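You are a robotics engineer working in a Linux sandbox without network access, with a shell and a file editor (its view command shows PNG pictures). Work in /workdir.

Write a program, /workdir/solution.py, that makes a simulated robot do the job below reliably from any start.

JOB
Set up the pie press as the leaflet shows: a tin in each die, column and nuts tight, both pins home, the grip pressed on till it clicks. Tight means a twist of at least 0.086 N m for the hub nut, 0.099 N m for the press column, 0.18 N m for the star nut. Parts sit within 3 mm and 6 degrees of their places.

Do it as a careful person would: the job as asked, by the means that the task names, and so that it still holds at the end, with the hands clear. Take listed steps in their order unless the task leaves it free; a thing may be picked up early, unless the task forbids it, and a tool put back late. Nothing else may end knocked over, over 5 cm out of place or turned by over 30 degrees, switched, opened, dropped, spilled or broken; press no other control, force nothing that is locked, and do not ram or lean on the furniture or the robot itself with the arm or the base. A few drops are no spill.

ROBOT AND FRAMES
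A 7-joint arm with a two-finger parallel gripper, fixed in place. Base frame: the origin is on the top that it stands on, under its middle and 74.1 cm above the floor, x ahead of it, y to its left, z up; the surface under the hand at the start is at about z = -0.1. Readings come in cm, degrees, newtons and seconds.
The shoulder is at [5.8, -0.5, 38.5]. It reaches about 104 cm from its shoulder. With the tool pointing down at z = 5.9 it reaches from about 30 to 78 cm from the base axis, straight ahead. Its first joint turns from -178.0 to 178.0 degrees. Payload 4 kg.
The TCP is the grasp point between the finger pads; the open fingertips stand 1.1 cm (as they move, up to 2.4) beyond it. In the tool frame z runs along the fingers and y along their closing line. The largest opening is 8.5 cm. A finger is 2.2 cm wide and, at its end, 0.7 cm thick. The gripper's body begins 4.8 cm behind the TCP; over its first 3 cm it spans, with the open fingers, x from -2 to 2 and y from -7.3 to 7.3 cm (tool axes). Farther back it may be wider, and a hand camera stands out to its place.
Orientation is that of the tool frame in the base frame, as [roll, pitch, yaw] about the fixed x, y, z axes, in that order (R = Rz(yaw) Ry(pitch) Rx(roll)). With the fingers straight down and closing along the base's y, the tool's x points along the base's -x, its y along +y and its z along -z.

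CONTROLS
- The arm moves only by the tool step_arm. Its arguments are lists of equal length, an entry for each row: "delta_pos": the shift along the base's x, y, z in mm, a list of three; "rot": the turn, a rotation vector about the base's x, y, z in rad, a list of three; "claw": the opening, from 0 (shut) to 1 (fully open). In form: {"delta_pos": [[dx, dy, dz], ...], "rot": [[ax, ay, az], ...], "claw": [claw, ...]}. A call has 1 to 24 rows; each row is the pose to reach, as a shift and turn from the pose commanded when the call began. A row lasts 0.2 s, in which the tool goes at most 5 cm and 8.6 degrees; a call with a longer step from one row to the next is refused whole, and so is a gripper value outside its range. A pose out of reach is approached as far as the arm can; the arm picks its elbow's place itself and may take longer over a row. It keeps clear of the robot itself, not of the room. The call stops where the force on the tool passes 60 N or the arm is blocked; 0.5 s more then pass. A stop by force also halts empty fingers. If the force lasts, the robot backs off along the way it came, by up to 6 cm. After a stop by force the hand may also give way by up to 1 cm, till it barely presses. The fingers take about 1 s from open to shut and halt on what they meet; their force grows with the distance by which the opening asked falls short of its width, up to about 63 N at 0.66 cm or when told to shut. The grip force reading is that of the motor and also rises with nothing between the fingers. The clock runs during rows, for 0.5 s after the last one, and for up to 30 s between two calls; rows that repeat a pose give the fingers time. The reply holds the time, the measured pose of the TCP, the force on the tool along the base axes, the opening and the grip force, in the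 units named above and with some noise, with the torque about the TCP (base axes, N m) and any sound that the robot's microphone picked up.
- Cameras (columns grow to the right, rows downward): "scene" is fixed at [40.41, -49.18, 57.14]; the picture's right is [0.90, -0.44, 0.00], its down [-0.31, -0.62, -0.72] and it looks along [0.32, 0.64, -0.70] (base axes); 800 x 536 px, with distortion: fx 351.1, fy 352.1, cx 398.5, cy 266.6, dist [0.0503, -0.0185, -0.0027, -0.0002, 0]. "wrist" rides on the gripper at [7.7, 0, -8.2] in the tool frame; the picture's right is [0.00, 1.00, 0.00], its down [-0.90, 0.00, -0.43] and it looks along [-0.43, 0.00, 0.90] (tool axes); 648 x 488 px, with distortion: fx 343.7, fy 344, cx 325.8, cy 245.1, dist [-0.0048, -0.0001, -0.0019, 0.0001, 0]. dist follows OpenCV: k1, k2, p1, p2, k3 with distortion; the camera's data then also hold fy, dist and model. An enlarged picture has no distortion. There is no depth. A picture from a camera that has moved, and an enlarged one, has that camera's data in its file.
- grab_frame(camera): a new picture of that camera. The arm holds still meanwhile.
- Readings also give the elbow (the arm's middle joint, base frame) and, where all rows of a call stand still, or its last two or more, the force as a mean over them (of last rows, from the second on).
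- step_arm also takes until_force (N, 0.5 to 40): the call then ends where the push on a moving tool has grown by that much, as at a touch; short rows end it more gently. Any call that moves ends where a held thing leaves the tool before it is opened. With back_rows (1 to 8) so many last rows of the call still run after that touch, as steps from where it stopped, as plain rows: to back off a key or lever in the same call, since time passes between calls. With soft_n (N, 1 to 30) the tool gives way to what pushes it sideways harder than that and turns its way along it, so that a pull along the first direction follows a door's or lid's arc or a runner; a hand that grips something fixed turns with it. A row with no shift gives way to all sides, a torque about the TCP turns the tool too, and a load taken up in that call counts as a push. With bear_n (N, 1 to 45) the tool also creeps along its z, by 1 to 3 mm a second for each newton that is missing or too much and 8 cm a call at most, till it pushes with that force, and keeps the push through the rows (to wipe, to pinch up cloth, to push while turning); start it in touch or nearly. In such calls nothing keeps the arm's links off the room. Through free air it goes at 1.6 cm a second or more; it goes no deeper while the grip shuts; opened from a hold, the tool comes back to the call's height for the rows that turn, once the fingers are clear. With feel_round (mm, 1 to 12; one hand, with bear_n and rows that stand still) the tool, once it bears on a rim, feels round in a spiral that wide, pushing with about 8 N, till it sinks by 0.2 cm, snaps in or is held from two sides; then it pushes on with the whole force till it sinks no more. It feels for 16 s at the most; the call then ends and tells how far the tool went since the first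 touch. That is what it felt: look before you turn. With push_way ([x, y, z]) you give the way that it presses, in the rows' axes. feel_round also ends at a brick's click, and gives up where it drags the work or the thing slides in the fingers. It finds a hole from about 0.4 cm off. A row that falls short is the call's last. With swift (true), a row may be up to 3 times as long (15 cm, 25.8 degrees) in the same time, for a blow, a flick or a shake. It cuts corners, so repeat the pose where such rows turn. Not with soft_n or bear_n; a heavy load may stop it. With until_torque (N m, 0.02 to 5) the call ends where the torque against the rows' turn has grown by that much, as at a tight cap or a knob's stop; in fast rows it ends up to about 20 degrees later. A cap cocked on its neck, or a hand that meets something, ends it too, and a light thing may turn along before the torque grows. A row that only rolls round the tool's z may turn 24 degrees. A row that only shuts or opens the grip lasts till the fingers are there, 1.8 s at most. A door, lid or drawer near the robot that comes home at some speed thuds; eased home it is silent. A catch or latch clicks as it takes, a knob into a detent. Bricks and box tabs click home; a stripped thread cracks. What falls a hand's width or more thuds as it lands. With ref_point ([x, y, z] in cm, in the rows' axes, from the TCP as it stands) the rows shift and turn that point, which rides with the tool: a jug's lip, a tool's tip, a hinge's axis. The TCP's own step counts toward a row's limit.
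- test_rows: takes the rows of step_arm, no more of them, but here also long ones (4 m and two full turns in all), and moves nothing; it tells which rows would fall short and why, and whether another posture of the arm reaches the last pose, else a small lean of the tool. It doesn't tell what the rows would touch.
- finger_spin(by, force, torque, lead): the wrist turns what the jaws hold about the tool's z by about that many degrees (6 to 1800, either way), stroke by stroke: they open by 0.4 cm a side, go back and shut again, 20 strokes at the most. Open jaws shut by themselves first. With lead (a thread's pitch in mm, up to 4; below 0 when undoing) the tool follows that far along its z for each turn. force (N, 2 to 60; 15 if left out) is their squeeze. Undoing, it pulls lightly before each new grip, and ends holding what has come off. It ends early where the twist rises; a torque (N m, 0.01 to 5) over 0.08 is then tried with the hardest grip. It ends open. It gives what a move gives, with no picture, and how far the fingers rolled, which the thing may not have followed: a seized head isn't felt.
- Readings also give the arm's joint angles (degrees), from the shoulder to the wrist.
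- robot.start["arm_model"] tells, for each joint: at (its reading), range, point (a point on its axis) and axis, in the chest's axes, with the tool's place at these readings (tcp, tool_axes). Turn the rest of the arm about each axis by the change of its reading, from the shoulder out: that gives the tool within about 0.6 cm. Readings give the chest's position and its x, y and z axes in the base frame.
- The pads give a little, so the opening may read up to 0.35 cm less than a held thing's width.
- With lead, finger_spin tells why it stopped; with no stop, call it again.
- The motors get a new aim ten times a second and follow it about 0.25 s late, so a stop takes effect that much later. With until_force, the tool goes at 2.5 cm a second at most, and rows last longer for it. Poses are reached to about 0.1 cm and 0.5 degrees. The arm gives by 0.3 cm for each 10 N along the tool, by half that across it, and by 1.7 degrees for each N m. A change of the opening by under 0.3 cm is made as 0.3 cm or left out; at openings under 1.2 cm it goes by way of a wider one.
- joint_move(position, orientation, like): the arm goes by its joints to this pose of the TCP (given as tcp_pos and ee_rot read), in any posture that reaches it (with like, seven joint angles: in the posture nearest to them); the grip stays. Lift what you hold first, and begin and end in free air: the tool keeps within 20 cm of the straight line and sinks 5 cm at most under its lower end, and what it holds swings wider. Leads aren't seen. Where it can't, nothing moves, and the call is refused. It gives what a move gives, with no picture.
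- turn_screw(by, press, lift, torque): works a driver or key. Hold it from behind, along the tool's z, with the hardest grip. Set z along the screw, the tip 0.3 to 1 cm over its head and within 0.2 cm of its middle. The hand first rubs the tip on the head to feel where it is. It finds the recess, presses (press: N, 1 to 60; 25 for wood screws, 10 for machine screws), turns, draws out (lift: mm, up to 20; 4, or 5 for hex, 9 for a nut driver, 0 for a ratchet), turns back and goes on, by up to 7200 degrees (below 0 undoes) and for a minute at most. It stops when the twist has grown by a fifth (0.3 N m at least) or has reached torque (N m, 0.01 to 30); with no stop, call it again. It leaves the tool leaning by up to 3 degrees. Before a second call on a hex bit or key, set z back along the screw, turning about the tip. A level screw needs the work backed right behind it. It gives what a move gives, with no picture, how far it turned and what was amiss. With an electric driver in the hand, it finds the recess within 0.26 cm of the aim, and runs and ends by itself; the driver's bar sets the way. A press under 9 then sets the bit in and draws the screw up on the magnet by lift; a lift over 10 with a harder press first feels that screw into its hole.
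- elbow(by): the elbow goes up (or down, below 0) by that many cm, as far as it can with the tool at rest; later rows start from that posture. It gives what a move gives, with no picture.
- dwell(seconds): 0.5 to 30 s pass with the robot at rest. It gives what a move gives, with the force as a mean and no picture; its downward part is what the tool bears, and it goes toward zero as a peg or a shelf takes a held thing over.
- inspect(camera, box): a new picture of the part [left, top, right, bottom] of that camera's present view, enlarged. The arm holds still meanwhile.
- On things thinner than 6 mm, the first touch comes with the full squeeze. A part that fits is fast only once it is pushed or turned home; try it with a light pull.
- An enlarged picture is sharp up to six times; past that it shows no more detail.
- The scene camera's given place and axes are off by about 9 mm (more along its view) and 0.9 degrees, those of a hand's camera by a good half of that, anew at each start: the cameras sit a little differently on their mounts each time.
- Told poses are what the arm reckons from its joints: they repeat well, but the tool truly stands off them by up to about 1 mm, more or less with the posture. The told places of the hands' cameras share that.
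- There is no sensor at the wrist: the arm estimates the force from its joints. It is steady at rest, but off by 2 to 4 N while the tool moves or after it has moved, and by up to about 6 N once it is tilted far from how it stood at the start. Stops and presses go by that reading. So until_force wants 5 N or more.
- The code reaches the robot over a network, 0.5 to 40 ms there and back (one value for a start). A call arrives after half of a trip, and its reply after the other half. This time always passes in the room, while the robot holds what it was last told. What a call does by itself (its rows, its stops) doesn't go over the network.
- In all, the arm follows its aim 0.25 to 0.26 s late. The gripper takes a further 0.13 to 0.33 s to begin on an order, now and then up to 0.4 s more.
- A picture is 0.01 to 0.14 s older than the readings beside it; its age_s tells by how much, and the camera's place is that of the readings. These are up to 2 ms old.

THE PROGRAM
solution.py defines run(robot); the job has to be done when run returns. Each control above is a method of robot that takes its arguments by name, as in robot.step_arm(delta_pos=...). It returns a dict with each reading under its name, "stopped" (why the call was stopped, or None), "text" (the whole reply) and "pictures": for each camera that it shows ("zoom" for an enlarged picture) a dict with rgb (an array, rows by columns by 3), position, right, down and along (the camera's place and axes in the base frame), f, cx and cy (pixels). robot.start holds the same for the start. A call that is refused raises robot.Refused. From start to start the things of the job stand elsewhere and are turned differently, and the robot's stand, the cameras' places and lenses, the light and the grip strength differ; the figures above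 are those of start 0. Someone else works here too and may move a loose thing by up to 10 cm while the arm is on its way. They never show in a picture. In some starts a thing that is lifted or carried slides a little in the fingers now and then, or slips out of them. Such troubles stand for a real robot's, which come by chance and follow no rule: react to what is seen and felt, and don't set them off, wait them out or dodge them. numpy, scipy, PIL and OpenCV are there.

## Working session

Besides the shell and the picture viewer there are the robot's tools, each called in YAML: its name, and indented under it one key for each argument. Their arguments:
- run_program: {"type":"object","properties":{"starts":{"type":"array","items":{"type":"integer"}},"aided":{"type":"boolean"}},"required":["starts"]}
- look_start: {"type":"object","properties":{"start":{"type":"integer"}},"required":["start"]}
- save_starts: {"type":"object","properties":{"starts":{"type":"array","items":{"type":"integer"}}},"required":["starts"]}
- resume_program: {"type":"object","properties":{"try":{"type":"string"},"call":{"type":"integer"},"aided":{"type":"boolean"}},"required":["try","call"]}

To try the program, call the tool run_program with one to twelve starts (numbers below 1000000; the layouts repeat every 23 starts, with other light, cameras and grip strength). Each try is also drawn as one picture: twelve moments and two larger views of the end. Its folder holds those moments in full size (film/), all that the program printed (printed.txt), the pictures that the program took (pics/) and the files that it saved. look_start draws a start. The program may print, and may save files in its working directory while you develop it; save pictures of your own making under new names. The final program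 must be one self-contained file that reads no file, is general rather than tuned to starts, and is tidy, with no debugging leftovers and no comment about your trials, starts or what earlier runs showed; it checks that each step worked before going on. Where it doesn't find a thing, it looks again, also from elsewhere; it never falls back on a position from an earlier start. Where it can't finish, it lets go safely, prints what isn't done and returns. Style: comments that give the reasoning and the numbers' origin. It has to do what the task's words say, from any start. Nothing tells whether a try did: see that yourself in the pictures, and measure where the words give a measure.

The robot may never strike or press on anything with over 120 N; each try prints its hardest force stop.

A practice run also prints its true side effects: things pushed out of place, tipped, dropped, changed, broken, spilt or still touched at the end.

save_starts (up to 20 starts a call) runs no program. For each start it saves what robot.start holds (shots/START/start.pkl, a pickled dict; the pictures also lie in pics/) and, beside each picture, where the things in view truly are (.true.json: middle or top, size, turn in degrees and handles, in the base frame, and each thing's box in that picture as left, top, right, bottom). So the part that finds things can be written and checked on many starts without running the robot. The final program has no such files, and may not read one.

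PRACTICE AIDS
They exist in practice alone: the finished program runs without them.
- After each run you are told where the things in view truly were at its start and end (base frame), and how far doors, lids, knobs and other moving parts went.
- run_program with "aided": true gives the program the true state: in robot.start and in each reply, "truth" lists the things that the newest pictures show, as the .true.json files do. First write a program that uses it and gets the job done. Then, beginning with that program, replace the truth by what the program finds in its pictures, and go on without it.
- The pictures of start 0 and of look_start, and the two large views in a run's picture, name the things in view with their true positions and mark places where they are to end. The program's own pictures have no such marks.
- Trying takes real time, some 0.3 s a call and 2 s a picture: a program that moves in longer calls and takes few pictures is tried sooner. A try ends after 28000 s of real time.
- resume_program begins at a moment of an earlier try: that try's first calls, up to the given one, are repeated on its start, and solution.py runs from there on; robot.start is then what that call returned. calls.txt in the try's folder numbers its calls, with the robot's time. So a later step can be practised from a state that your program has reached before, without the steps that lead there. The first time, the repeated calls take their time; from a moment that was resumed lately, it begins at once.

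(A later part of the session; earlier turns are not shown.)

```bash
cd /workdir && cat src/40_vision.py src/50_arm.py
```

```text
# ---------------------------------------------------------------------------
# Seeing. A part is found by laying the edges of its model over a picture.
# Edges, unlike colours, survive changes of light and the mirror finish of the
# metal parts.
# ---------------------------------------------------------------------------

DIRECTIONS = 12         # edge directions told apart in a coarse search
MODEL_ERROR = 0.012     # how far a modelled edge may lie from the real one


class View:
    """An enlarged, and hence undistorted, picture with the pose of its camera."""

    def __init__(self, picture, mount, hand):
        self.image = np.asarray(picture["rgb"], np.float32)
        self.f = picture["f"]
        self.centre = vec(picture["cx"], picture["cy"]) - 0.5
        self.size = vec(*self.image.shape[1::-1])
        self.told = camera_pose(picture)
        self.pose = self.told @ mount
        self.hand = hand
        self.smooth = cv2.GaussianBlur(self.image, (0, 0), 1.0)
        # Most pixels lie on no edge, so the median step between neighbours is the grain.
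        self.grain = max(0.5, float(np.median(np.linalg.norm(np.diff(self.smooth[::3], axis=1), axis=2))))
        self.maps = {}

    def pixels(self, in_camera):
        return self.centre + self.f * in_camera[..., :2] / np.maximum(in_camera[..., 2:], 0.1)

    def scale_at(self, point):
        """Pixels per cm at a point."""
        return self.f / max(apply(inv(self.pose), point)[2], 5.0)

    def outline(self, shape, pose, others, spacing, camera=None):
        """The shape's edge points that show in this picture, about `spacing` pixels apart: their
        places in the shape's frame, their normals in the picture and their weights."""
        camera = self.pose if camera is None else camera
        gap = spacing / self.scale_at(place(pose))
        points, tangents = all_edges(shape, apply(inv(pose), place(camera)), gap)
        seen = inv(camera) @ pose
        pixels = self.pixels(apply(seen, points))
        along = self.pixels(apply(seen, points + 0.1 * gap * tangents)) - pixels
        length = np.linalg.norm(along, axis=1) + 1e-9
        keep = np.flatnonzero(((pixels > 4) & (pixels < self.size - 5)).all(1))
        keep = keep[~hidden_by([(shape, pose), self.hand] + others, apply(pose, points[keep]), place(camera))]
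        normals = np.c_[along[keep, 1], -along[keep, 0]] / length[keep, None]
        return points[keep], normals, np.minimum(1.0, 10 * length[keep] / spacing)

    def edges_across(self, pixels, normals, reach):
        """Offsets and strengths (0 to 1) of the picture's edges along each normal."""
        steps = np.arange(-reach - 1.5, reach + 2)
        tangents = np.c_[-normals[:, 1], normals[:, 0]]
        colour = 0
        for aside in (-2.5, 0, 2.5):
            at = np.float32((pixels + aside * tangents)[:, None] + steps[:, None] * normals[:, None])
            colour = colour + cv2.remap(self.smooth, at[..., 0], at[..., 1], cv2.INTER_LINEAR,
                                        borderMode=cv2.BORDER_REPLICATE) / 3
        slope = np.linalg.norm(np.diff(colour, axis=1), axis=2)
        before, here, after = slope[:, :-2], slope[:, 1:-1], slope[:, 2:]
        peak = (here > before) & (here >= after)
        offset = np.arange(-reach, reach + 1) + peak * 0.5 * (before - after) / np.minimum(
            before - 2 * here + after, -1e-6)
        clear = np.maximum(here - 1.4 * self.grain, 0) * peak
        return offset, clear / (clear + 2 * self.grain)

    def direction_maps(self, shrink):
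        """For each direction, how clearly an edge with that normal runs at or next to each pixel
        of the picture made `shrink` times smaller."""
        if shrink not in self.maps:
            small = cv2.resize(self.image, None, fx=1 / shrink, fy=1 / shrink, interpolation=cv2.INTER_AREA)
            small = np.log(cv2.GaussianBlur(small, (0, 0), 0.6 if shrink > 1 else 1.0) + 25)
            gx, gy = (cv2.Scharr(small, cv2.CV_32F, i, 1 - i) / 32 for i in (1, 0))
            cos2, sin2 = (gx * gx - gy * gy).sum(2), (2 * gx * gy).sum(2)
            power = np.hypot(cos2, sin2) + 1e-9
            strength = power / (power + 0.06 ** 2)      # the wood's grain stays below 6 % a pixel
            maps = []
            for angle in np.arange(DIRECTIONS) * 2 * np.pi / DIRECTIONS:
                agree = np.maximum((cos2 * np.cos(angle) + sin2 * np.sin(angle)) / power, 0) ** 3
                near = cv2.dilate(np.float32(strength * agree), np.ones((3, 3), np.uint8))
                maps.append(cv2.GaussianBlur(near, (0, 0), 0.7))
            self.maps[shrink] = np.array(maps)
        return self.maps[shrink]

    def scan(self, shape, pose, others, shifts, step):
        """How well the shape's edges match the picture at each of the shifts, `step` cm apart."""
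        shrink = int(np.clip(round(step * self.scale_at(place(pose)) / 2.2), 1, 12))
        points, normals, weights = self.outline(shape, pose, others, 3.5 * shrink)
        if len(points) < 8:
            return np.zeros(len(shifts))
        maps = self.direction_maps(shrink)
        direction = np.rint(np.arctan2(normals[:, 1], normals[:, 0]) * DIRECTIONS / np.pi).astype(int) % DIRECTIONS
        seen = apply(inv(self.pose) @ pose, points) + (shifts @ self.pose[:3, :3])[:, None]
        col, row = np.moveaxis(np.floor((self.pixels(seen) + 0.5) / shrink).astype(int), -1, 0)
        inside = (col >= 0) & (col < maps.shape[2]) & (row >= 0) & (row < maps.shape[1])
        return (maps[direction, row * inside, col * inside] * inside) @ weights / (weights.sum() + 2)

    def match(self, shape, pose, others):
        """The share of the shape's visible edges that the picture confirms, to about 0.3 mm."""
        points, normals, weights = self.outline(shape, pose, others, 6)
        if len(points) < 12:
            return 0.0
        slack = max(1.1, 0.022 * self.scale_at(place(pose)))
        offset, strength = self.edges_across(self.pixels(apply(inv(self.pose) @ pose, points)), normals,
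                                             int(3 * slack) + 1)
        hit = (np.minimum(1, 1.5 * strength) * np.exp(-0.5 * (offset / slack) ** 2)).max(1)
        return float(hit @ weights / (weights.sum() + 3))


def camera_pose(picture):
    pose = shift(picture["position"])
    axes = np.c_[picture["right"], picture["down"], picture["along"]]
    pose[:3, :3] = Rotation.from_matrix(axes).as_matrix()
    return pose


def fit_edges(terms, start, spread, windows):
    """Adjusts parameters till model edges lie on picture edges.

    A term is (view, shape, bodies that may hide it, function from the parameters to the poses
    of camera and shape). `spread` says how far each parameter is expected to lie from zero; with
    a spread of zero it is left alone. Each round accepts edges within one of the `windows` (cm).
    """
    values, spread = np.array(start, float), np.array(spread, float)
    free = np.flatnonzero(spread)
    for window in windows:
        outlines = []
        for view, shape, others, poses in terms:
            camera, pose = poses(values)
            points, normals, weights = view.outline(shape, pose, others, 7, camera)
            if len(points) > 5:
                outlines.append((view, poses, points, normals, weights, view.scale_at(place(pose))))
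        for _ in range(3):
            normal_matrix, pull = np.diag(spread[free] ** -2.0), -values[free] / spread[free] ** 2
            for view, poses, points, normals, weights, scale in outlines:
                trials = [values] + [values + 1e-4 * np.eye(len(values))[i] for i in free]
                pixels, *moved = [view.pixels(apply(inv(camera) @ pose, points))
                                  for camera, pose in map(poses, trials)]
                slopes = ((np.array(moved) - pixels) * normals).sum(2).T / 1e-4
                width = max(1.2, window * scale)
                offset, strength = view.edges_across(pixels, normals, int(2.5 * width) + 1)
                merit = strength * np.exp(-0.5 * (offset / width) ** 2)
                error = offset[np.arange(len(points)), merit.argmax(1)]
                # Neighbouring points share their errors, so a shape counts as 40 measurements at most.
                weight = (merit.max(1) * weights * 40 / max(weights.sum(), 200)
                          / max(0.4, MODEL_ERROR * scale) ** 2)
                normal_matrix = normal_matrix + slopes.T @ (slopes * weight[:, None])
                pull = pull + slopes.T @ (weight * error)
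            values[free] += np.linalg.solve(normal_matrix, pull)
    return values


def nudged(pose, frame, values):
    """The pose after a shift and a turn (six values) along and about the axes of a frame."""
    return frame @ shift(values[:3]) @ turn(values[3:6]) @ inv(frame) @ pose


def grid(reach, step):
    """Points `step` apart that fill a box with the half sizes `reach`."""
    axes = [np.arange(-int(r / step + 0.5), int(r / step + 0.5) + 1) * step for r in reach]
    return np.stack(np.meshgrid(*axes, indexing="ij"), -1).reshape(-1, len(reach))


def best_apart(scores, points, count, apart):
    """Indices of the best scores whose points lie at least `apart` from each other."""
    scores, chosen = np.array(scores, float), []
    while len(chosen) < count and scores.max() > 0:
        chosen.append(int(scores.argmax()))
        scores[np.linalg.norm(points - points[chosen[-1]], axis=1) < apart] = 0
    return chosen


# How far a thing may be off the pose where it is looked for: a coarse search covers shifts up to
# `reach`, `step` apart, and the `turns`; `spread` is for the fine fit, as in fit_edges.
Leeway = namedtuple("Leeway", "spread reach step turns", defaults=[[(0, 0, 0)]])


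def locate(view, shape, pose, others, frame, leeway):
    """Finds a shape near a pose, with the leeway given in the frame's axes: a coarse search, then
    a fine fit from the three best places. Returns the pose and its match."""
    spread, reach, step, turns = leeway
    shifts = grid(reach, step)
    starts = np.vstack([np.c_[shifts, np.tile(t, (len(shifts), 1))] for t in turns])
    scores = np.concatenate([view.scan(shape, nudged(pose, frame, np.r_[0, 0, 0, t]), others,
                                       shifts @ frame[:3, :3].T, step) for t in turns])
    term = (view, shape, others, lambda values: (view.pose, nudged(pose, frame, values)))
    best = pose, 0.0
    for index in best_apart(scores, starts * vec(1, 1, 1, 0.05, 0.05, 0.05), 3, 1.7 * step):
        found = nudged(pose, frame, fit_edges([term], starts[index], spread, (0.6 * step, 0.3 * step, 0.02)))
        quality = view.match(shape, found, others)
        if quality > best[1]:
            best = found, quality
    return best


def plate_candidates(view):
    """Rough poses of the press frame. The picture is laid flat onto the plate's height; the plate
    is the 19 x 24 cm patch that is less orange than the board on each of its sides."""
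    cell, height = 0.5, 2.8     # table at about -0.5, board 1.5 and plate 1.8 high
    xs, ys = np.meshgrid(np.arange(10, 115, cell), np.arange(-80, 80, cell))
    seen = apply(inv(view.pose), np.dstack([xs, ys, np.full(xs.shape, height)]))
    at = np.float32(np.where(seen[..., 2:] > 5, view.pixels(seen), -9))
    flat = cv2.remap(view.smooth, at[..., 0], at[..., 1], cv2.INTER_LINEAR)
    orange = np.clip((2 * flat[..., 0] - flat[..., 1] - flat[..., 2]) / (flat.sum(2) + 60), -0.25, 0.3)
    offsets = grid((18, 18), cell)[:, ::-1]
    side = int(np.sqrt(len(offsets)))
    best = 0.0, None
    for yaw in range(0, 180, 4):
        x, y = (offsets @ turn(yaw * Z)[:2, :2]).T
        masks = [(abs(x) < 9.5) & (abs(y) < 12)]
        masks += [(abs(x - s * 11) < 1.5) & (abs(y) < 12) for s in (-1, 1)]
        masks += [(abs(y - s * 13) < 1.0) & (abs(x) < 9.5) for s in (-1, 1)]
        inner, *around = [cv2.filter2D(orange, -1, np.float32(m / m.sum()).reshape(side, side)) for m in masks]
        contrast = (np.mean(around, 0) + np.min(around, 0)) / 2 - inner
        index = np.unravel_index(contrast.argmax(), contrast.shape)
        if contrast[index] > best[0]:
            best = contrast[index], shift(xs[index], ys[index], height) @ turn(yaw * Z)
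    if best[0] < 0.12:
        return []
    return [best[1] @ turn(half * Z) @ shift(-2.5 * Y) for half in (0, 180)]


# ---------------------------------------------------------------------------
# The arm and its camera.
# ---------------------------------------------------------------------------

DOWN = np.diag([-1.0, 1.0, -1.0, 1.0])      # fingers down, camera on the side of the robot
SHOULDER = vec(6.0, 0.0, 38.5)
UPPER_ARM, FOREARM, HAND_LENGTH = 42.1, 31.4, 31.0      # from the joint places in the arm's model


class Trouble(Exception):
    """A step did not go as planned."""


def tool_pose(point, yaw, lean=0.0):
    """Fingers down with the camera looking toward the heading `yaw`, then leant toward it."""
    return shift(point) @ turn(yaw * Z) @ turn(-lean * Y) @ DOWN


# A pose high over the work, and joint angles for it that leave each joint room both ways and
# put the elbow a little to the left, away from the leaflet's stand.
REST = tool_pose((55, 5, 37), -90)
REST_JOINTS = [27, 30, 36, 78, -18, 77, 99]


def bearing(point):
    return heading(point[:2] - SHOULDER[:2])


def lean_and_twist(pose):
    """Splits a tool attitude into a lean from the vertical and a twist about it. The twist is what
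    joint 7 reads with the elbow up, so going evenly between two twists stays within its range."""
    lean = swing(-Z, pose[:3, 2])
    return lean, wrap(heading((turn(-lean) @ pose)[:3, 0]) - bearing(place(pose)))


def between(start, goal, pace, turn_pace):
    """Evenly spaced poses from one pose (left out) to another."""
    (lean0, twist0), (lean1, twist1) = lean_and_twist(start), lean_and_twist(goal)
    yaw0, yaw1 = twist0 + bearing(place(start)) + 180, twist1 + bearing(place(goal)) + 180
    way = place(goal) - place(start)
    count = int(max(norm(way) / pace, (norm(lean1 - lean0) + abs(yaw1 - yaw0)) / turn_pace)) + 1
    return [shift(place(start) + s * way) @ turn(lean0 + s * (lean1 - lean0))
            @ turn((yaw0 + s * (yaw1 - yaw0)) * Z) @ DOWN for s in np.arange(1, count + 1) / count]


def shoulder_to_wrist(pose):
    return place(pose) - HAND_LENGTH * pose[:3, 2] - SHOULDER


def reach_margin(pose):
    """How comfortably the arm reaches a tool pose with its elbow up, roughly in cm to spare."""
    to_wrist = shoulder_to_wrist(pose)
    span = norm(to_wrist)
    # The elbow bends by 2 to 145 degrees, which puts the wrist 24.3 to 73.5 cm from the shoulder.
    margin = min(span - 24.6, 73.4 - span, norm(to_wrist[:2]) - 16)
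    if margin < 0:
        return margin
    dip = np.degrees(np.arccos((span ** 2 + FOREARM ** 2 - UPPER_ARM ** 2) / (2 * span * FOREARM)))
    forearm = turn(dip * unit(np.cross(Z, to_wrist)))[:3, :3] @ to_wrist
    bend, twist = norm(swing(forearm, pose[:3, 2])), abs(lean_and_twist(pose)[1])
    return min(margin, (110 - bend) / 4, (165 - twist) / 8)     # joints 6 and 7 end at 117 and 175


def shoulder_load(pose, mass):
    """The share of the shoulder's strength that it takes to lift `mass` kg at a far tool pose. The
    arm acts as 2 kg at the elbow, 2 at the wrist and 1 at the tool, and stalls at 333 kg cm."""
    return (2 * UPPER_ARM + 2 * norm(shoulder_to_wrist(pose)[:2])
            + (1 + mass) * norm((place(pose) - SHOULDER)[:2])) / 333


class Arm:
    """Moves the tool to absolute poses and keeps the latest readings. Rows count from the pose last
    commanded, which the robot does not tell; `aim` is this program's reckoning of it."""

    def __init__(self, robot):
        self.robot, self.sounds = robot, ""
        self.read(robot.start)
        self.aim, self.samples = self.pose, 1
        self.claw = min(1.0, self.width / FULL_OPENING)

    def read(self, reply):
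        self.reply = reply
        self.pose = shift(reply["tcp_pos"])
        self.pose[:3, :3] = Rotation.from_euler("xyz", reply["ee_rot"], degrees=True).as_matrix()
        self.width = reply["width"]
        self.sounds += str(reply.get("heard") or "")

    def call(self, control, **arguments):
        """Runs a control that leaves the tool at a pose of its own choosing."""
        self.read(getattr(self.robot, control)(**arguments))
        self.aim, self.samples = self.pose, 1
        return self.reply

    def follow(self, poses, **options):
        """Goes through the poses, a row each. Returns why it stopped, or None."""
        for first in range(0, len(poses), 24):
            rows = poses[first:first + 24]
            self.read(self.robot.step_arm(
                delta_pos=[(10 * (place(row) - place(self.aim))).tolist() for row in rows],
                rot=[np.radians(turn_between(self.aim, row)).tolist() for row in rows],
                claw=[self.claw] * len(rows), **options))
            self.aim = rows[-1]
            # After a stop, or short of a pose out of reach, the robot goes on from where it stands.
            if self.reply["stopped"] or "out of reach" in self.reply["text"]:
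                self.aim, self.samples = self.pose, 0
                return self.reply["stopped"] or "out of reach"
        return None

    def move(self, *goals, pace=4.0, **options):
        """Goes through the goals in straight lines, `pace` cm a row."""
        poses, start = [], self.aim
        for goal in goals:
            poses += between(start, goal, pace, min(7.0, 2 * pace))
            start = goal
        return self.follow(poses, **options)

    def slide(self, offset, **options):
        return self.move(shift(offset) @ self.aim, **options)

    def glide(self, *goals, pace=4.0):
        """A move that comes to rest in free air, which takes three more rows. There the tool lands
        within 1 mm of the commanded pose, so the mean of such landings corrects the reckoning."""
        stopped = self.move(*goals, *[goals[-1]] * 3, pace=pace)
        miss, twist = place(self.pose) - place(self.aim), turn_between(self.aim, self.pose)
        self.samples = min(self.samples + 1, 6) if norm(miss) < 0.16 and norm(twist) < 0.7 else 1
        self.aim = shift(miss / self.samples) @ turn_about(place(self.aim), twist / self.samples) @ self.aim
        return stopped

    def open_to(self, opening):
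        self.claw = float(np.clip(opening / FULL_OPENING, 0, 1))
        self.follow([self.aim])

    def unwind(self):
        """Goes straight up, then by the joints to the rest pose, wherever the wrist was wound to."""
        self.slide(max(0, REST[2, 3] - self.aim[2, 3]) * Z)
        angles = Rotation.from_matrix(REST[:3, :3]).as_euler("xyz", degrees=True)
        self.call("joint_move", position=place(REST).tolist(), orientation=angles.tolist(), like=REST_JOINTS)


class Eye:
    """The hand camera. `mount` is how it truly sits against its told pose."""

    def __init__(self, robot, arm):
        self.robot, self.arm = robot, arm
        self.lens = robot.start["pictures"]["wrist"]
        self.on_tool = inv(arm.pose) @ camera_pose(self.lens)
        self.mount = np.eye(4)

    def picture(self, camera, box=None):
        rows, columns = self.robot.start["pictures"][camera]["rgb"].shape[:2]
        box = np.clip([0, 0, columns, rows] if box is None else box, 0, [columns, rows] * 2)
        picture = self.robot.inspect(camera=camera, box=[float(edge) for edge in box])["pictures"]["zoom"]
        return View(picture, self.mount if camera == "wrist" else np.eye(4),
                    (hand_shape(self.arm.width), self.arm.pose))

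    def look_at(self, points, margin):
        """An enlarged picture that holds the points with `margin` cm around them."""
        seen = apply(inv(self.arm.pose @ self.on_tool @ self.mount), points)
        scale = self.lens["f"] / np.maximum(seen[:, 2:], 3.0)
        pixels = vec(self.lens["cx"], self.lens["cy"]) + seen[:, :2] * scale
        size = vec(*self.lens["rgb"].shape[1::-1])
        low = np.clip((pixels - margin * scale).min(0), 0, size)
        high = np.clip((pixels + margin * scale).max(0), 0, size)
        half = size / 2 * max(1 / 6, *((high - low) / size))       # sharp up to six times
        middle = np.clip((low + high) / 2, half, size - half)
        return self.picture("wrist", np.r_[middle - half, middle + half])

    def viewpoint(self, target, distance, yaw, lean):
        """The tool pose that has the target a little above the picture's middle, clear of the fingers."""
        attitude = tool_pose((0, 0, 0), yaw, lean)
        return shift(target - apply(attitude @ self.on_tool, distance * unit((0, -0.2, 1)))) @ attitude
```

```bash
cd /workdir && cat src/60_plan.py
```

```text
# ---------------------------------------------------------------------------
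# Parts, ways to hold them, and room for the hand.
# ---------------------------------------------------------------------------

TAKING_GAP, LEAVING_GAP = 1.2, 0.6      # how much wider than a part the fingers open


class Hold:
    """A way to pinch a part: the fingers close across `width` round `point` and their tips pass it
    by `bite`. At a lean of 0 they point along the part's -z; `spins` turn them about that axis."""

    def __init__(self, point, width, bite, leans, spins=range(0, 360, 10)):
        self.point, self.width, self.bite = vec(*point), width, bite
        self.leans = sorted({sign * lean for lean in leans for sign in (-1, 1)}, key=abs)
        self.spins = np.array(spins)

    def tool(self, lean, spin):
        """The tool's pose in the part's frame."""
        return tool_pose(self.point, spin, lean) @ shift((self.bite - fingertip(self.width)) * Z)


class Body:
    """Something with a shape and a pose in the base frame."""

    def __init__(self, name, shape, pose):
        self.name, self.shape, self.pose = name, shape, pose
        self.cloud = surface_of(shape)
        self.box = Block(self.cloud.min(0), self.cloud.max(0))
        self.radius = norm(self.box.high - self.box.low) / 2

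    def points(self, pose=None):
        return apply(self.pose if pose is None else pose, self.cloud)

    def middle(self, pose=None):
        return apply(self.pose if pose is None else pose, (self.box.low + self.box.high) / 2)


class Part(Body):
    """A loose part. It can rest on a flat top at the `tilts` about its y, and looks the same after
    a turn of `repeat` about its z (0: any turn). The fingers are asked to close `squeeze` under its
    width: 1 cm gives their full force, 0.4 cm the least that holds a thin part."""

    def __init__(self, name, shape, pose, holds, tilts, repeat=0, squeeze=1.0, mass=0.1):
        super().__init__(name, shape, pose)
        self.holds, self.tilts, self.repeat, self.squeeze, self.mass = holds, tilts, repeat, squeeze, mass


def lay_out(press):
    """The parts where the board presents them, and the fixed things. A part's place on the board
    only says where to look first: each is found in a picture before it is touched."""
    def at(x, y, z=0.0):
        return press @ shift(x, y, BOARD + z)

    leans, flats = range(0, 75, 5), (90, 270)
    parts = [
        Part("column", COLUMN, at(16, 11.5), [Hold((0, 0, 11.6), 2.19, 1.7, [0]),
                                              Hold((0, 0, 8.5), 2.19, 0.6, [45, 60, 75])], (0, 92.8), mass=0.4),
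        Part("sleeve", SLEEVE, at(23.5, 11.5), [Hold((0, 0, 5.6), 3.15, 0.5, [0]),
                                                Hold((0, 0, 4.4), 3.15, 0.8, [45, 60])], (0, 90)),
        Part("washer", WASHER, at(-17, 4, 0.8), [Hold((0, 0, 0.15), 4.0, 0.55, [0]),
                                                 Hold((0, 0, 0.15), 4.0, 0.1, [0])], (0,), squeeze=0.4),
        Part("turntable", TURNTABLE, at(-32.5, 5.5, 0.8), [Hold((0, 0, 2.7), 2.96, 0.85, leans)], (0,),
             repeat=90, mass=0.6),
        Part("hub nut", HUB_NUT, at(-17, 11.5), [Hold((0, 0, 1.2), 2.95, 0.75, leans)], (0, 90, 180)),
        Part("index pin", INDEX_PIN, at(13.5, -12.5, 0.2), [Hold((0, 0, 3.4), 1.6, 0.6, [0]),
                                                            Hold((0, 0, 3.5), 1.6, 0.2, [50, 60])], (90,)),
        Part("punch", PUNCH, at(39, 4), [Hold((0, 0, 8.0), 1.2, 1.5, [0, 10, 20]),
                                         Hold((0, 0, 6.0), 1.2, 0.5, [45, 60])], (0, 102.7)),
        Part("head", HEAD, at(31, 11), [Hold((0, -3.1, 4.4), 2.18, 1.4, [0, 10, 20, 30], flats)], (0,), repeat=360),
        Part("lever", LEVER, at(15.5, 4.5, 1.5), [Hold((0, -2.6, 0), 0.99, 0.5, [0], flats)], (0,), repeat=360),
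        Part("star nut", STAR_NUT, at(39, 11.5), [Hold((0, 0, 1.2), 3.3, 0.75, leans, range(0, 360, 60))], (0, 180),
             repeat=60),
        Part("pivot pin", PIVOT_PIN, at(26.8, -5.5, 1.6) @ Z_TO_X, [Hold((0, 0, 4.9), 1.6, 0.7, [90])], (90,)),
        Part("grip", GRIP, at(22.57, 4.2, 1.76) @ Z_TO_FRONT, [Hold((0, 0, 4.4), 2.3, 1.05, [90])], (88.4,))]
    for k, spot in enumerate([(-16, -4.5), (-21, -12.5), (-30, -12.5), (-39, -12.5)], 1):
        parts.append(Part(f"die {k}", DIE, at(*spot), [Hold((0, 0, 2.15), 5.75, 0.6, leans)], (0, 90, 180), mass=0.15))
    for k, spot in enumerate([(21, -13), (30, -13), (39, -13), (39, -4.5)], 1):
        parts.append(Part(f"tin {k}", TIN, at(*spot), [Hold((0, 0, 2.1), 5.1, 0.42, [0])], (0, 180), squeeze=0.4))

    def peg(radius, height):
        return Lathe([(0, 0), (radius, 0), (radius, height), (0, height)])

    stand = Lathe([(0, 0), (1.3, 0), (1.3, 0.8), (0.55, 0.8), (0.45, 1.8), (0, 1.8)])
    rests = [("washer's stand", at(-17, 4), stand), ("turntable's stand", at(-32.5, 5.5), stand),
             ("column's peg", at(16, 11.5), peg(0.42, 0.8)), ("sleeve's peg", at(23.5, 11.5), peg(1.0, 0.8)),
             ("hub nut's peg", at(-17, 11.5), peg(0.32, 0.8)), ("star nut's peg", at(39, 11.5), peg(0.32, 0.8)),
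             ("index pin's holder", at(13.5, -12.5), peg(0.9, 2.52)),
             ("lever's rest", at(15.5, 1.9), Block((-0.45, -2.85, 0), (0.45, 2.85, 0.78))),
             ("grip's front rest", at(22.57, 3.0), Block((-1.5, -0.3, 0), (1.5, 0.3, 1.8))),
             ("grip's rear rest", at(22.57, -3.3), Block((-1.7, -0.3, 0), (1.7, 0.3, 1.8))),
             ("pivot pin's front rest", at(27.9, -5.5), Block((-0.3, -0.7, 0), (0.3, 0.7, 1.5))),
             ("pivot pin's rear rest", at(31.0, -5.5), Block((-0.55, -0.45, 0), (0.55, 0.45, 0.77)))]
    fixed = [Body("plate", PLATE, press), Body("spindle", SPINDLE, press), Body("stud", STUD, press)]
    fixed += [Body(name, [solid], pose) for name, pose, solid in rests]
    return {body.name: body for body in parts + fixed}


def box_distances(points, low, high):
    """The least distance from any of the points to each box; below zero inside it."""
    outside = np.maximum(low[:, None] - points, points - high[:, None])
    return (np.linalg.norm(np.maximum(outside, 0), axis=2) + np.minimum(outside.max(2), 0)).min(1)


class Room:
    """Tells how much room the hand has among the bodies."""

    def __init__(self, board, bodies):
        self.board_top = board[2, 3] + BOARD
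        self.clouds = [np.float32(body.points()) for body in bodies]
        # The leaflet's stand leans away from the board's rear edge; this slope covers it.
        slope = [(x, 19 + 0.5 * z, z - 3) for x in range(-40, 26, 2) for z in range(0, 32, 2)]
        self.clouds.append(np.float32(apply(board, slope)))
        self.middles = np.array([(c.min(0) + c.max(0)) / 2 for c in self.clouds])
        self.radii = np.array([np.linalg.norm(c - m, axis=1).max() for c, m in zip(self.clouds, self.middles)])

    def gaps(self, pose, boxes, enough):
        """Gaps from each box at the pose to the board (first row) and to each body nearer than `enough`."""
        low, high = np.float32([b.low for b in boxes]), np.float32([b.high for b in boxes])
        lowest = pose[2, 3] + np.minimum(low * pose[2, :3], high * pose[2, :3]).sum(1)
        rows = [lowest - self.board_top]
        back = np.float32(inv(pose))
        for cloud, middle, radius in zip(self.clouds, apply(back, self.middles), self.radii):
            near = box_distances(middle[None], low, high) < radius + enough
            if near.any():
                row = np.full(len(boxes), float(enough))
                row[near] = box_distances(cloud @ back[:3, :3].T + back[:3, 3], low[near], high[near])
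                rows.append(row)
        return np.array(rows)

    def cost(self, tool, openings, mass=0.0, limit=np.inf):
        """What speaks against working at this tool pose; infinite if it can't be or passes the limit.
        One point stands for 12 degrees of lean, and the other terms are weighed against that."""
        lean, twist = lean_and_twist(tool)
        cost = norm(lean) / 12 + abs(twist - 30) / 150 + 100 * max(0, shoulder_load(tool, mass) - 0.94)
        if cost > limit or norm(lean) > 76:
            return np.inf
        margin = min(reach_margin(tool), reach_margin(tool @ shift(-3 * Z)))
        if margin < 0:
            return np.inf
        cost += 3 * max(0, 1 - margin / 3) ** 2
        boxes = [box for opening in openings for box in hand_shape(opening)]
        # The fingers' boxes are exact and have to come close; the rest of the hand is known less well.
        finger = np.array([box.low[2] > -4 for box in boxes])
        least, ample = np.where(finger, 0.03, 0.15), np.where(finger, 0.7, 2.0)
        for back in (0, 1.2, 3):
            gaps = self.gaps(tool @ shift(-back * Z), boxes, 2.0)
            tight = np.maximum(0, 1 - gaps / ample) ** 2
            cost += 2 * (tight[:, finger].max(1).sum() + tight[:, ~finger].max(1).sum())
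            if (gaps < least).any() or cost > limit:
                return np.inf
        return cost

    def best_hold(self, part, goal, straight=False):
        """The hold that best suits both where the part is and its goal, with the tool along the
        part's axis if `straight`. Returns it, the tool's pose in the part's frame and the goal
        turned to suit, or None."""
        least, best = np.inf, None
        for hold in part.holds:
            change = hold.spins - hold.spins[:, None]
            turning = abs(wrap(change)) / 400 + np.where(change % (part.repeat or 1), np.inf, 0)
            for lean in [lean for lean in hold.leans if lean == 0 or not straight]:
                tools = [hold.tool(lean, spin) for spin in hold.spins]
                take = vec(*[self.cost(part.pose @ tool, (hold.width, hold.width + TAKING_GAP), part.mass, least)
                             for tool in tools])
                if take.min() >= least:
                    continue
                leave = vec(*[self.cost(goal @ tool, (hold.width, hold.width + LEAVING_GAP), part.mass,
                                        least - take.min()) for tool in tools])
                total = take[:, None] + leave + turning
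                i, j = np.unravel_index(total.argmin(), total.shape)
                if total[i, j] < least:
                    least, best = total[i, j], (hold, tools[i], goal @ turn(change[i, j] * Z))
            if best:        # later holds are weaker, and only for a part that lies awkwardly
                break
        return best

    def route(self, start, goal, load):
        """Corners of a way between two tool poses: up, across and down, as low as leaves 2 cm all
        round, since a part that slips out should not fall far. The load lists what moves along,
        as pairs of a pose in the tool frame and boxes."""
        ends = min(self.least_gap(pose, load, 2.0) for pose in (start, goal))
        if norm((place(goal) - place(start))[:2]) < 4 and self.passable([start, goal], load, min(1.0, ends - 0.1)):
            return [goal]
        midway = bearing((place(start) + place(goal)) / 2)
        easy = tool_pose(apply(turn(midway * Z), 55 * X) + SHOULDER * X, midway - 150)
        for via in ([], [easy]):
            for height in np.arange(min(start[2, 3], goal[2, 3]), 42, 2.0):
                corners = [shift(max(0, height - pose[2, 3]) * Z) @ pose for pose in [start] + via + [goal]]
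                if self.passable(corners, load, 2.0):
                    return corners + [goal]
        raise Trouble("there is no clear way for the hand")

    def least_gap(self, tool, load, enough):
        return min(self.gaps(tool @ offset, boxes, enough).min() for offset, boxes in load)

    def passable(self, corners, load, gap):
        poses = [corners[0]] + [p for a, b in zip(corners, corners[1:]) for p in between(a, b, 2.0, 10)]
        margin = min(0, reach_margin(corners[0])) - 0.2
        return (all(reach_margin(pose) > margin for pose in poses)
                and all(self.least_gap(pose, load, gap) >= gap for pose in poses))
```

```bash
cd /workdir && cat src/70_bench.py
```

```text
# ---------------------------------------------------------------------------
# Keeping track of the work.
# ---------------------------------------------------------------------------

BASE = PLATE + SPINDLE + STUD
PLATE_CORNERS = [(x, y, 0) for x in (-9.5, 9.5) for y in (-9.5, 14.5)]

SEEN = 0.45         # a model laid over clutter matches about a third of its edges, over its part most
CLEARLY = 0.06      # a freer fit always matches a little better; it has to gain this much to be believed

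ROUGHLY = Leeway((2, 2, 1, 0.6, 0.6, 4), (1.6, 1.6, 1.0), 0.4, [a * Z for a in (-2, 0, 2)])
STANDING = Leeway((0.5, 0.5, 0, 0, 0, 2), (0.45, 0.45, 0), 0.15)
SEATED = Leeway((0.08, 0.08, 0.02, 0.1, 0.1, 1.5), (0.1, 0.1, 0), 0.1)
ASKEW = Leeway((0.5, 0.5, 0.3, 5, 5, 8), (0.6, 0.6, 0.6), 0.2, grid((8, 8, 0), 8))
# These two are in tool axes: the pads centre a part, and it can only slide and swivel between them.
GRIPPED = Leeway((0.05, 0.03, 0.02, 0.1, 0.3, 0.1), (0.1, 0, 0), 0.1)
SLIPPED = Leeway((0.6, 0.04, 0.6, 0.5, 10, 0.5), (1.2, 0, 1.5), 0.15, grid((0, 24, 0), 4))


class Bench:
    """Knows where the press and the parts are, looks for them and moves the hand among them."""

    def __init__(self, robot):
        self.arm = Arm(robot)
        self.eye = Eye(robot, self.arm)
        self.board, self.bodies = None, {}      # the board's frame is the press frame as first found
        self.fixed_to_press = ["plate", "spindle", "stud"]
        self.held = self.grasp = None           # the part in the fingers, and its pose in the tool frame
        self.hold = None                        # how it is pinched

    @property
    def press(self):
        return self.bodies["plate"].pose

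    def room(self, without=None):
        return Room(self.board, [body for body in self.bodies.values() if body not in (without, self.held)])

    def screens(self, body, point):
        """Shapes and poses of what may hide a body at a point from the hand camera."""
        near = [(other.shape, other.pose) for other in self.bodies.values()
                if other not in (body, self.held) and norm(other.middle() - point) < 12 + other.radius]
        if self.held not in (None, body):
            near.append((self.held.shape, self.arm.pose @ self.grasp))
        return near

    def travel(self, goal):
        """Takes the hand, with what it holds, to a pose by a clear way."""
        for _ in range(3):
            load = [(np.eye(4), hand_shape(self.arm.width))]
            if self.held:
                load.append((self.grasp, [self.held.box]))
            stopped = self.arm.glide(*self.room().route(self.arm.aim, goal, load), pace=3.0 if self.held else 4.5)
            self.check_grip()
            if norm(place(self.arm.pose) - place(goal)) < 0.2 and norm(turn_between(self.arm.pose, goal)) < 1:
                return
            if stopped and "force" in stopped:
                break
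        raise Trouble(f"the hand did not arrive ({stopped})")

    def check_grip(self):
        """Fingers that have lost their part reach the opening asked, and then stop squeezing."""
        if self.held and self.arm.width < self.hold.width - 0.3:
            self.arm.follow([self.arm.aim] * 3)
        if self.held and self.arm.width < self.arm.claw * FULL_OPENING + 0.1:
            self.held.pose = self.arm.pose @ self.grasp
            lost, self.held = self.held, None
            raise Trouble(f"the {lost.name} is not in the fingers")

    def find_plate(self):
        """The press frame to about 1 cm, from the first of several pictures that shows the plate."""
        for camera, pose in (("wrist", REST), ("wrist", tool_pose((48, 0, 37), -25)),
                             ("wrist", tool_pose((63, 0, 37), 180)), ("scene", tool_pose((35, 25, 37), -90))):
            self.arm.glide(pose)
            view = self.eye.picture(camera)
            found = [locate(view, BASE, guess, [], guess, ROUGHLY) for guess in plate_candidates(view)]
            press, quality = max(found, key=lambda result: result[1], default=(None, 0))
            if quality > SEEN:
                return level(press)
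        raise Trouble("the base plate is not to be seen")

    def survey(self):
        """Measures the press frame together with the hand camera's true mount. The fits leave under
        1 mm of play, far less than the told mount is off. Pictures from all round tell the two
        apart, since an error of the mount turns with the hand and the plate does not."""
        self.arm.unwind()
        press = self.find_plate()
        middle = apply(press, np.mean(PLATE_CORNERS, 0))
        views, corners = [], []
        for yaw, lean in ((-45, 18), (-80, -15), (-160, 0), (-200, -25), (-270, 15), (-300, -5)):
            self.arm.glide(self.eye.viewpoint(middle, 36, bearing(middle) + yaw, lean))
            view = self.eye.look_at(apply(press, PLATE_CORNERS), 2)
            found, quality = locate(view, BASE, press, [], press, ROUGHLY)
            if quality > 0.6:
                views.append(view)
                corners.append(view.pixels(apply(inv(view.pose) @ found, PLATE_CORNERS)))
        if len(views) < 4:
            raise Trouble("the base plate does not show clearly enough")

        # The unknowns: the mount (6), the press frame (4) and the arm's own error at each picture (3).
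        def poses(k):
            return lambda x: (shift(x[10 + 3 * k:13 + 3 * k]) @ views[k].told @ shift(x[:3]) @ turn(x[3:6]),
                              shift(x[6:9]) @ press @ turn(x[9] * Z))

        def misfit(x):
            pairs = [poses(k)(x) for k in range(len(views))]
            pixels = [view.pixels(apply(inv(camera) @ plate, PLATE_CORNERS))
                      for view, (camera, plate) in zip(views, pairs)]
            return np.r_[x / spread, np.subtract(pixels, corners).ravel()]

        spread = np.r_[[0.6] * 6, [3.0] * 4, [0.035] * 3 * len(views)]
        x = fit_edges([(view, BASE, [], poses(k)) for k, view in enumerate(views)],
                      least_squares(misfit, 0 * spread).x, spread, (0.15, 0.08, 0.04, 0.04))
        self.eye.mount = shift(x[:3]) @ turn(x[3:6])
        self.board = poses(0)(x)[1]
        self.bodies = lay_out(self.board)

    def viewpoints(self, target, distance):
        """Two tool poses that look at a point from different sides."""
        room = self.room()
        poses = [self.eye.viewpoint(target, distance, bearing(target) + yaw, lean)
                 for yaw in range(-300, -20, 30) for lean in range(-60, 31, 15)]
        costs = vec(*[room.cost(pose, [FULL_OPENING]) for pose in poses])
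        cameras = np.array([place(pose @ self.eye.on_tool) for pose in poses])
        return [poses[k] for k in best_apart(1 / (1 + costs), cameras, 2, 0.5 * distance)]

    def find_press_again(self):
        """The plate stands loose on the board, so a sideways push may have shifted the whole press."""
        plate = self.bodies["plate"]
        for viewpoint in self.viewpoints(plate.middle(), 38):
            self.travel(viewpoint)
            view = self.eye.look_at(plate.points(), 3)
            found, quality = locate(view, PLATE, plate.pose, self.screens(plate, plate.middle()), plate.pose,
                                    Leeway((2, 2, 0, 0, 0, 4), (3, 3, 0), 0.3, grid((0, 0, 8), 2)))
            if quality > SEEN:
                change = found @ inv(plate.pose)
                # One picture is good to 1 mm; for less than that the survey's result is the better one.
                if abs(plate.points(found) - plate.points()).max() > 0.12:
                    for name in self.fixed_to_press:
                        self.bodies[name].pose = change @ self.bodies[name].pose
                return
        raise Trouble("the base plate is not where it was")

    def measure(self, part, pose, frame, likely, possible):
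        """Fits a part near a pose in a new picture. One picture shows depth poorly, so the fit with
        the likely leeway stands unless the wider one is clearly better. None if the part isn't there."""
        view = self.eye.look_at(part.points(pose), 1.0)
        others = self.screens(part, part.middle(pose))
        (near, quality), (wide, wide_quality) = (locate(view, part.shape, pose, others, frame, leeway)
                                                 for leeway in (likely, possible))
        if wide_quality > quality + CLEARLY:
            near, quality = wide, wide_quality - CLEARLY
        return near if quality > SEEN else None

    def sight(self, part, likely=STANDING):
        """Looks closely at a part where it was last known, and tells whether it is there."""
        found = self.measure(part, part.pose, shift(part.middle()), likely, ASKEW)
        if found is not None:
            part.pose = found
        return found is not None

    def support(self, points):
        """The height of what a part would rest on at each of the points."""
        x, y, _ = apply(inv(self.press), points).T
        height = np.where((abs(x) < 9.5) & (abs(y - 2.5) < 12), 0.0, BOARD)
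        if "turntable" in self.fixed_to_press:
            height[np.hypot(x, y) < 8.5] = 1.3
        return self.press[2, 3] + height

    def guesses(self, view, part, reach):
        """Poses at which a picture may show the part resting, within `reach` of where it last was."""
        step, tile = 0.3, 8.0       # a part's outline looks much the same within a tile
        offsets, poses, scores = grid((tile / 2, tile / 2, 0), step), [], []
        twins = [body.middle() for body in self.bodies.values() if body.shape is part.shape and body is not part]
        for tilt in part.tilts:
            period = part.repeat if tilt % 180 == 0 else 360
            for yaw in np.arange(0, period or 1, np.degrees(2 * step / part.radius)):
                attitude = turn(yaw * Z) @ turn(tilt * Y)
                attitude = shift(*-part.middle(attitude)[:2], -part.points(attitude)[:, 2].min()) @ attitude
                for centre in part.middle() + grid((reach - tile / 2, reach - tile / 2, 0), tile):
                    spots = centre + offsets
                    spots[:, 2] = self.support(spots)
                    middle = spots[len(spots) // 2]
                    score = view.scan(part.shape, shift(middle) @ attitude, [], spots - middle, step)
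                    for twin in twins:
                        score[np.linalg.norm((spots - twin)[:, :2], axis=1) < part.radius] = 0
                    poses.append(shift(spots[score.argmax()]) @ attitude)
                    scores.append(score.max())
        marks = np.array([np.r_[part.middle(pose), 2 * pose[:3, 2]] for pose in poses])
        return [poses[k] for k in best_apart(scores, marks, 5, 1.5)]

    def search(self, part):
        """Finds a part that was moved or has fallen: near where it was at first, then farther out."""
        for reach, distance in ((12, 27), (28, 42)):
            middle = part.middle()
            middle[2] = self.support(middle[None])[0]
            for viewpoint in self.viewpoints(middle, distance):
                self.travel(viewpoint)
                found = [locate(self.eye.look_at(part.points(guess), 1.5), part.shape, guess,
                                self.screens(part, part.middle(guess)), shift(part.middle(guess)),
                                STANDING._replace(turns=grid((0, 0, 3), 3)))
                         for guess in self.guesses(self.eye.picture("wrist"), part, reach)]
                pose, quality = max(found, key=lambda result: result[1], default=(None, 0))
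                if quality > SEEN + CLEARLY:
                    part.pose = pose
                    return
        raise Trouble(f"the {part.name} is not to be found")
```

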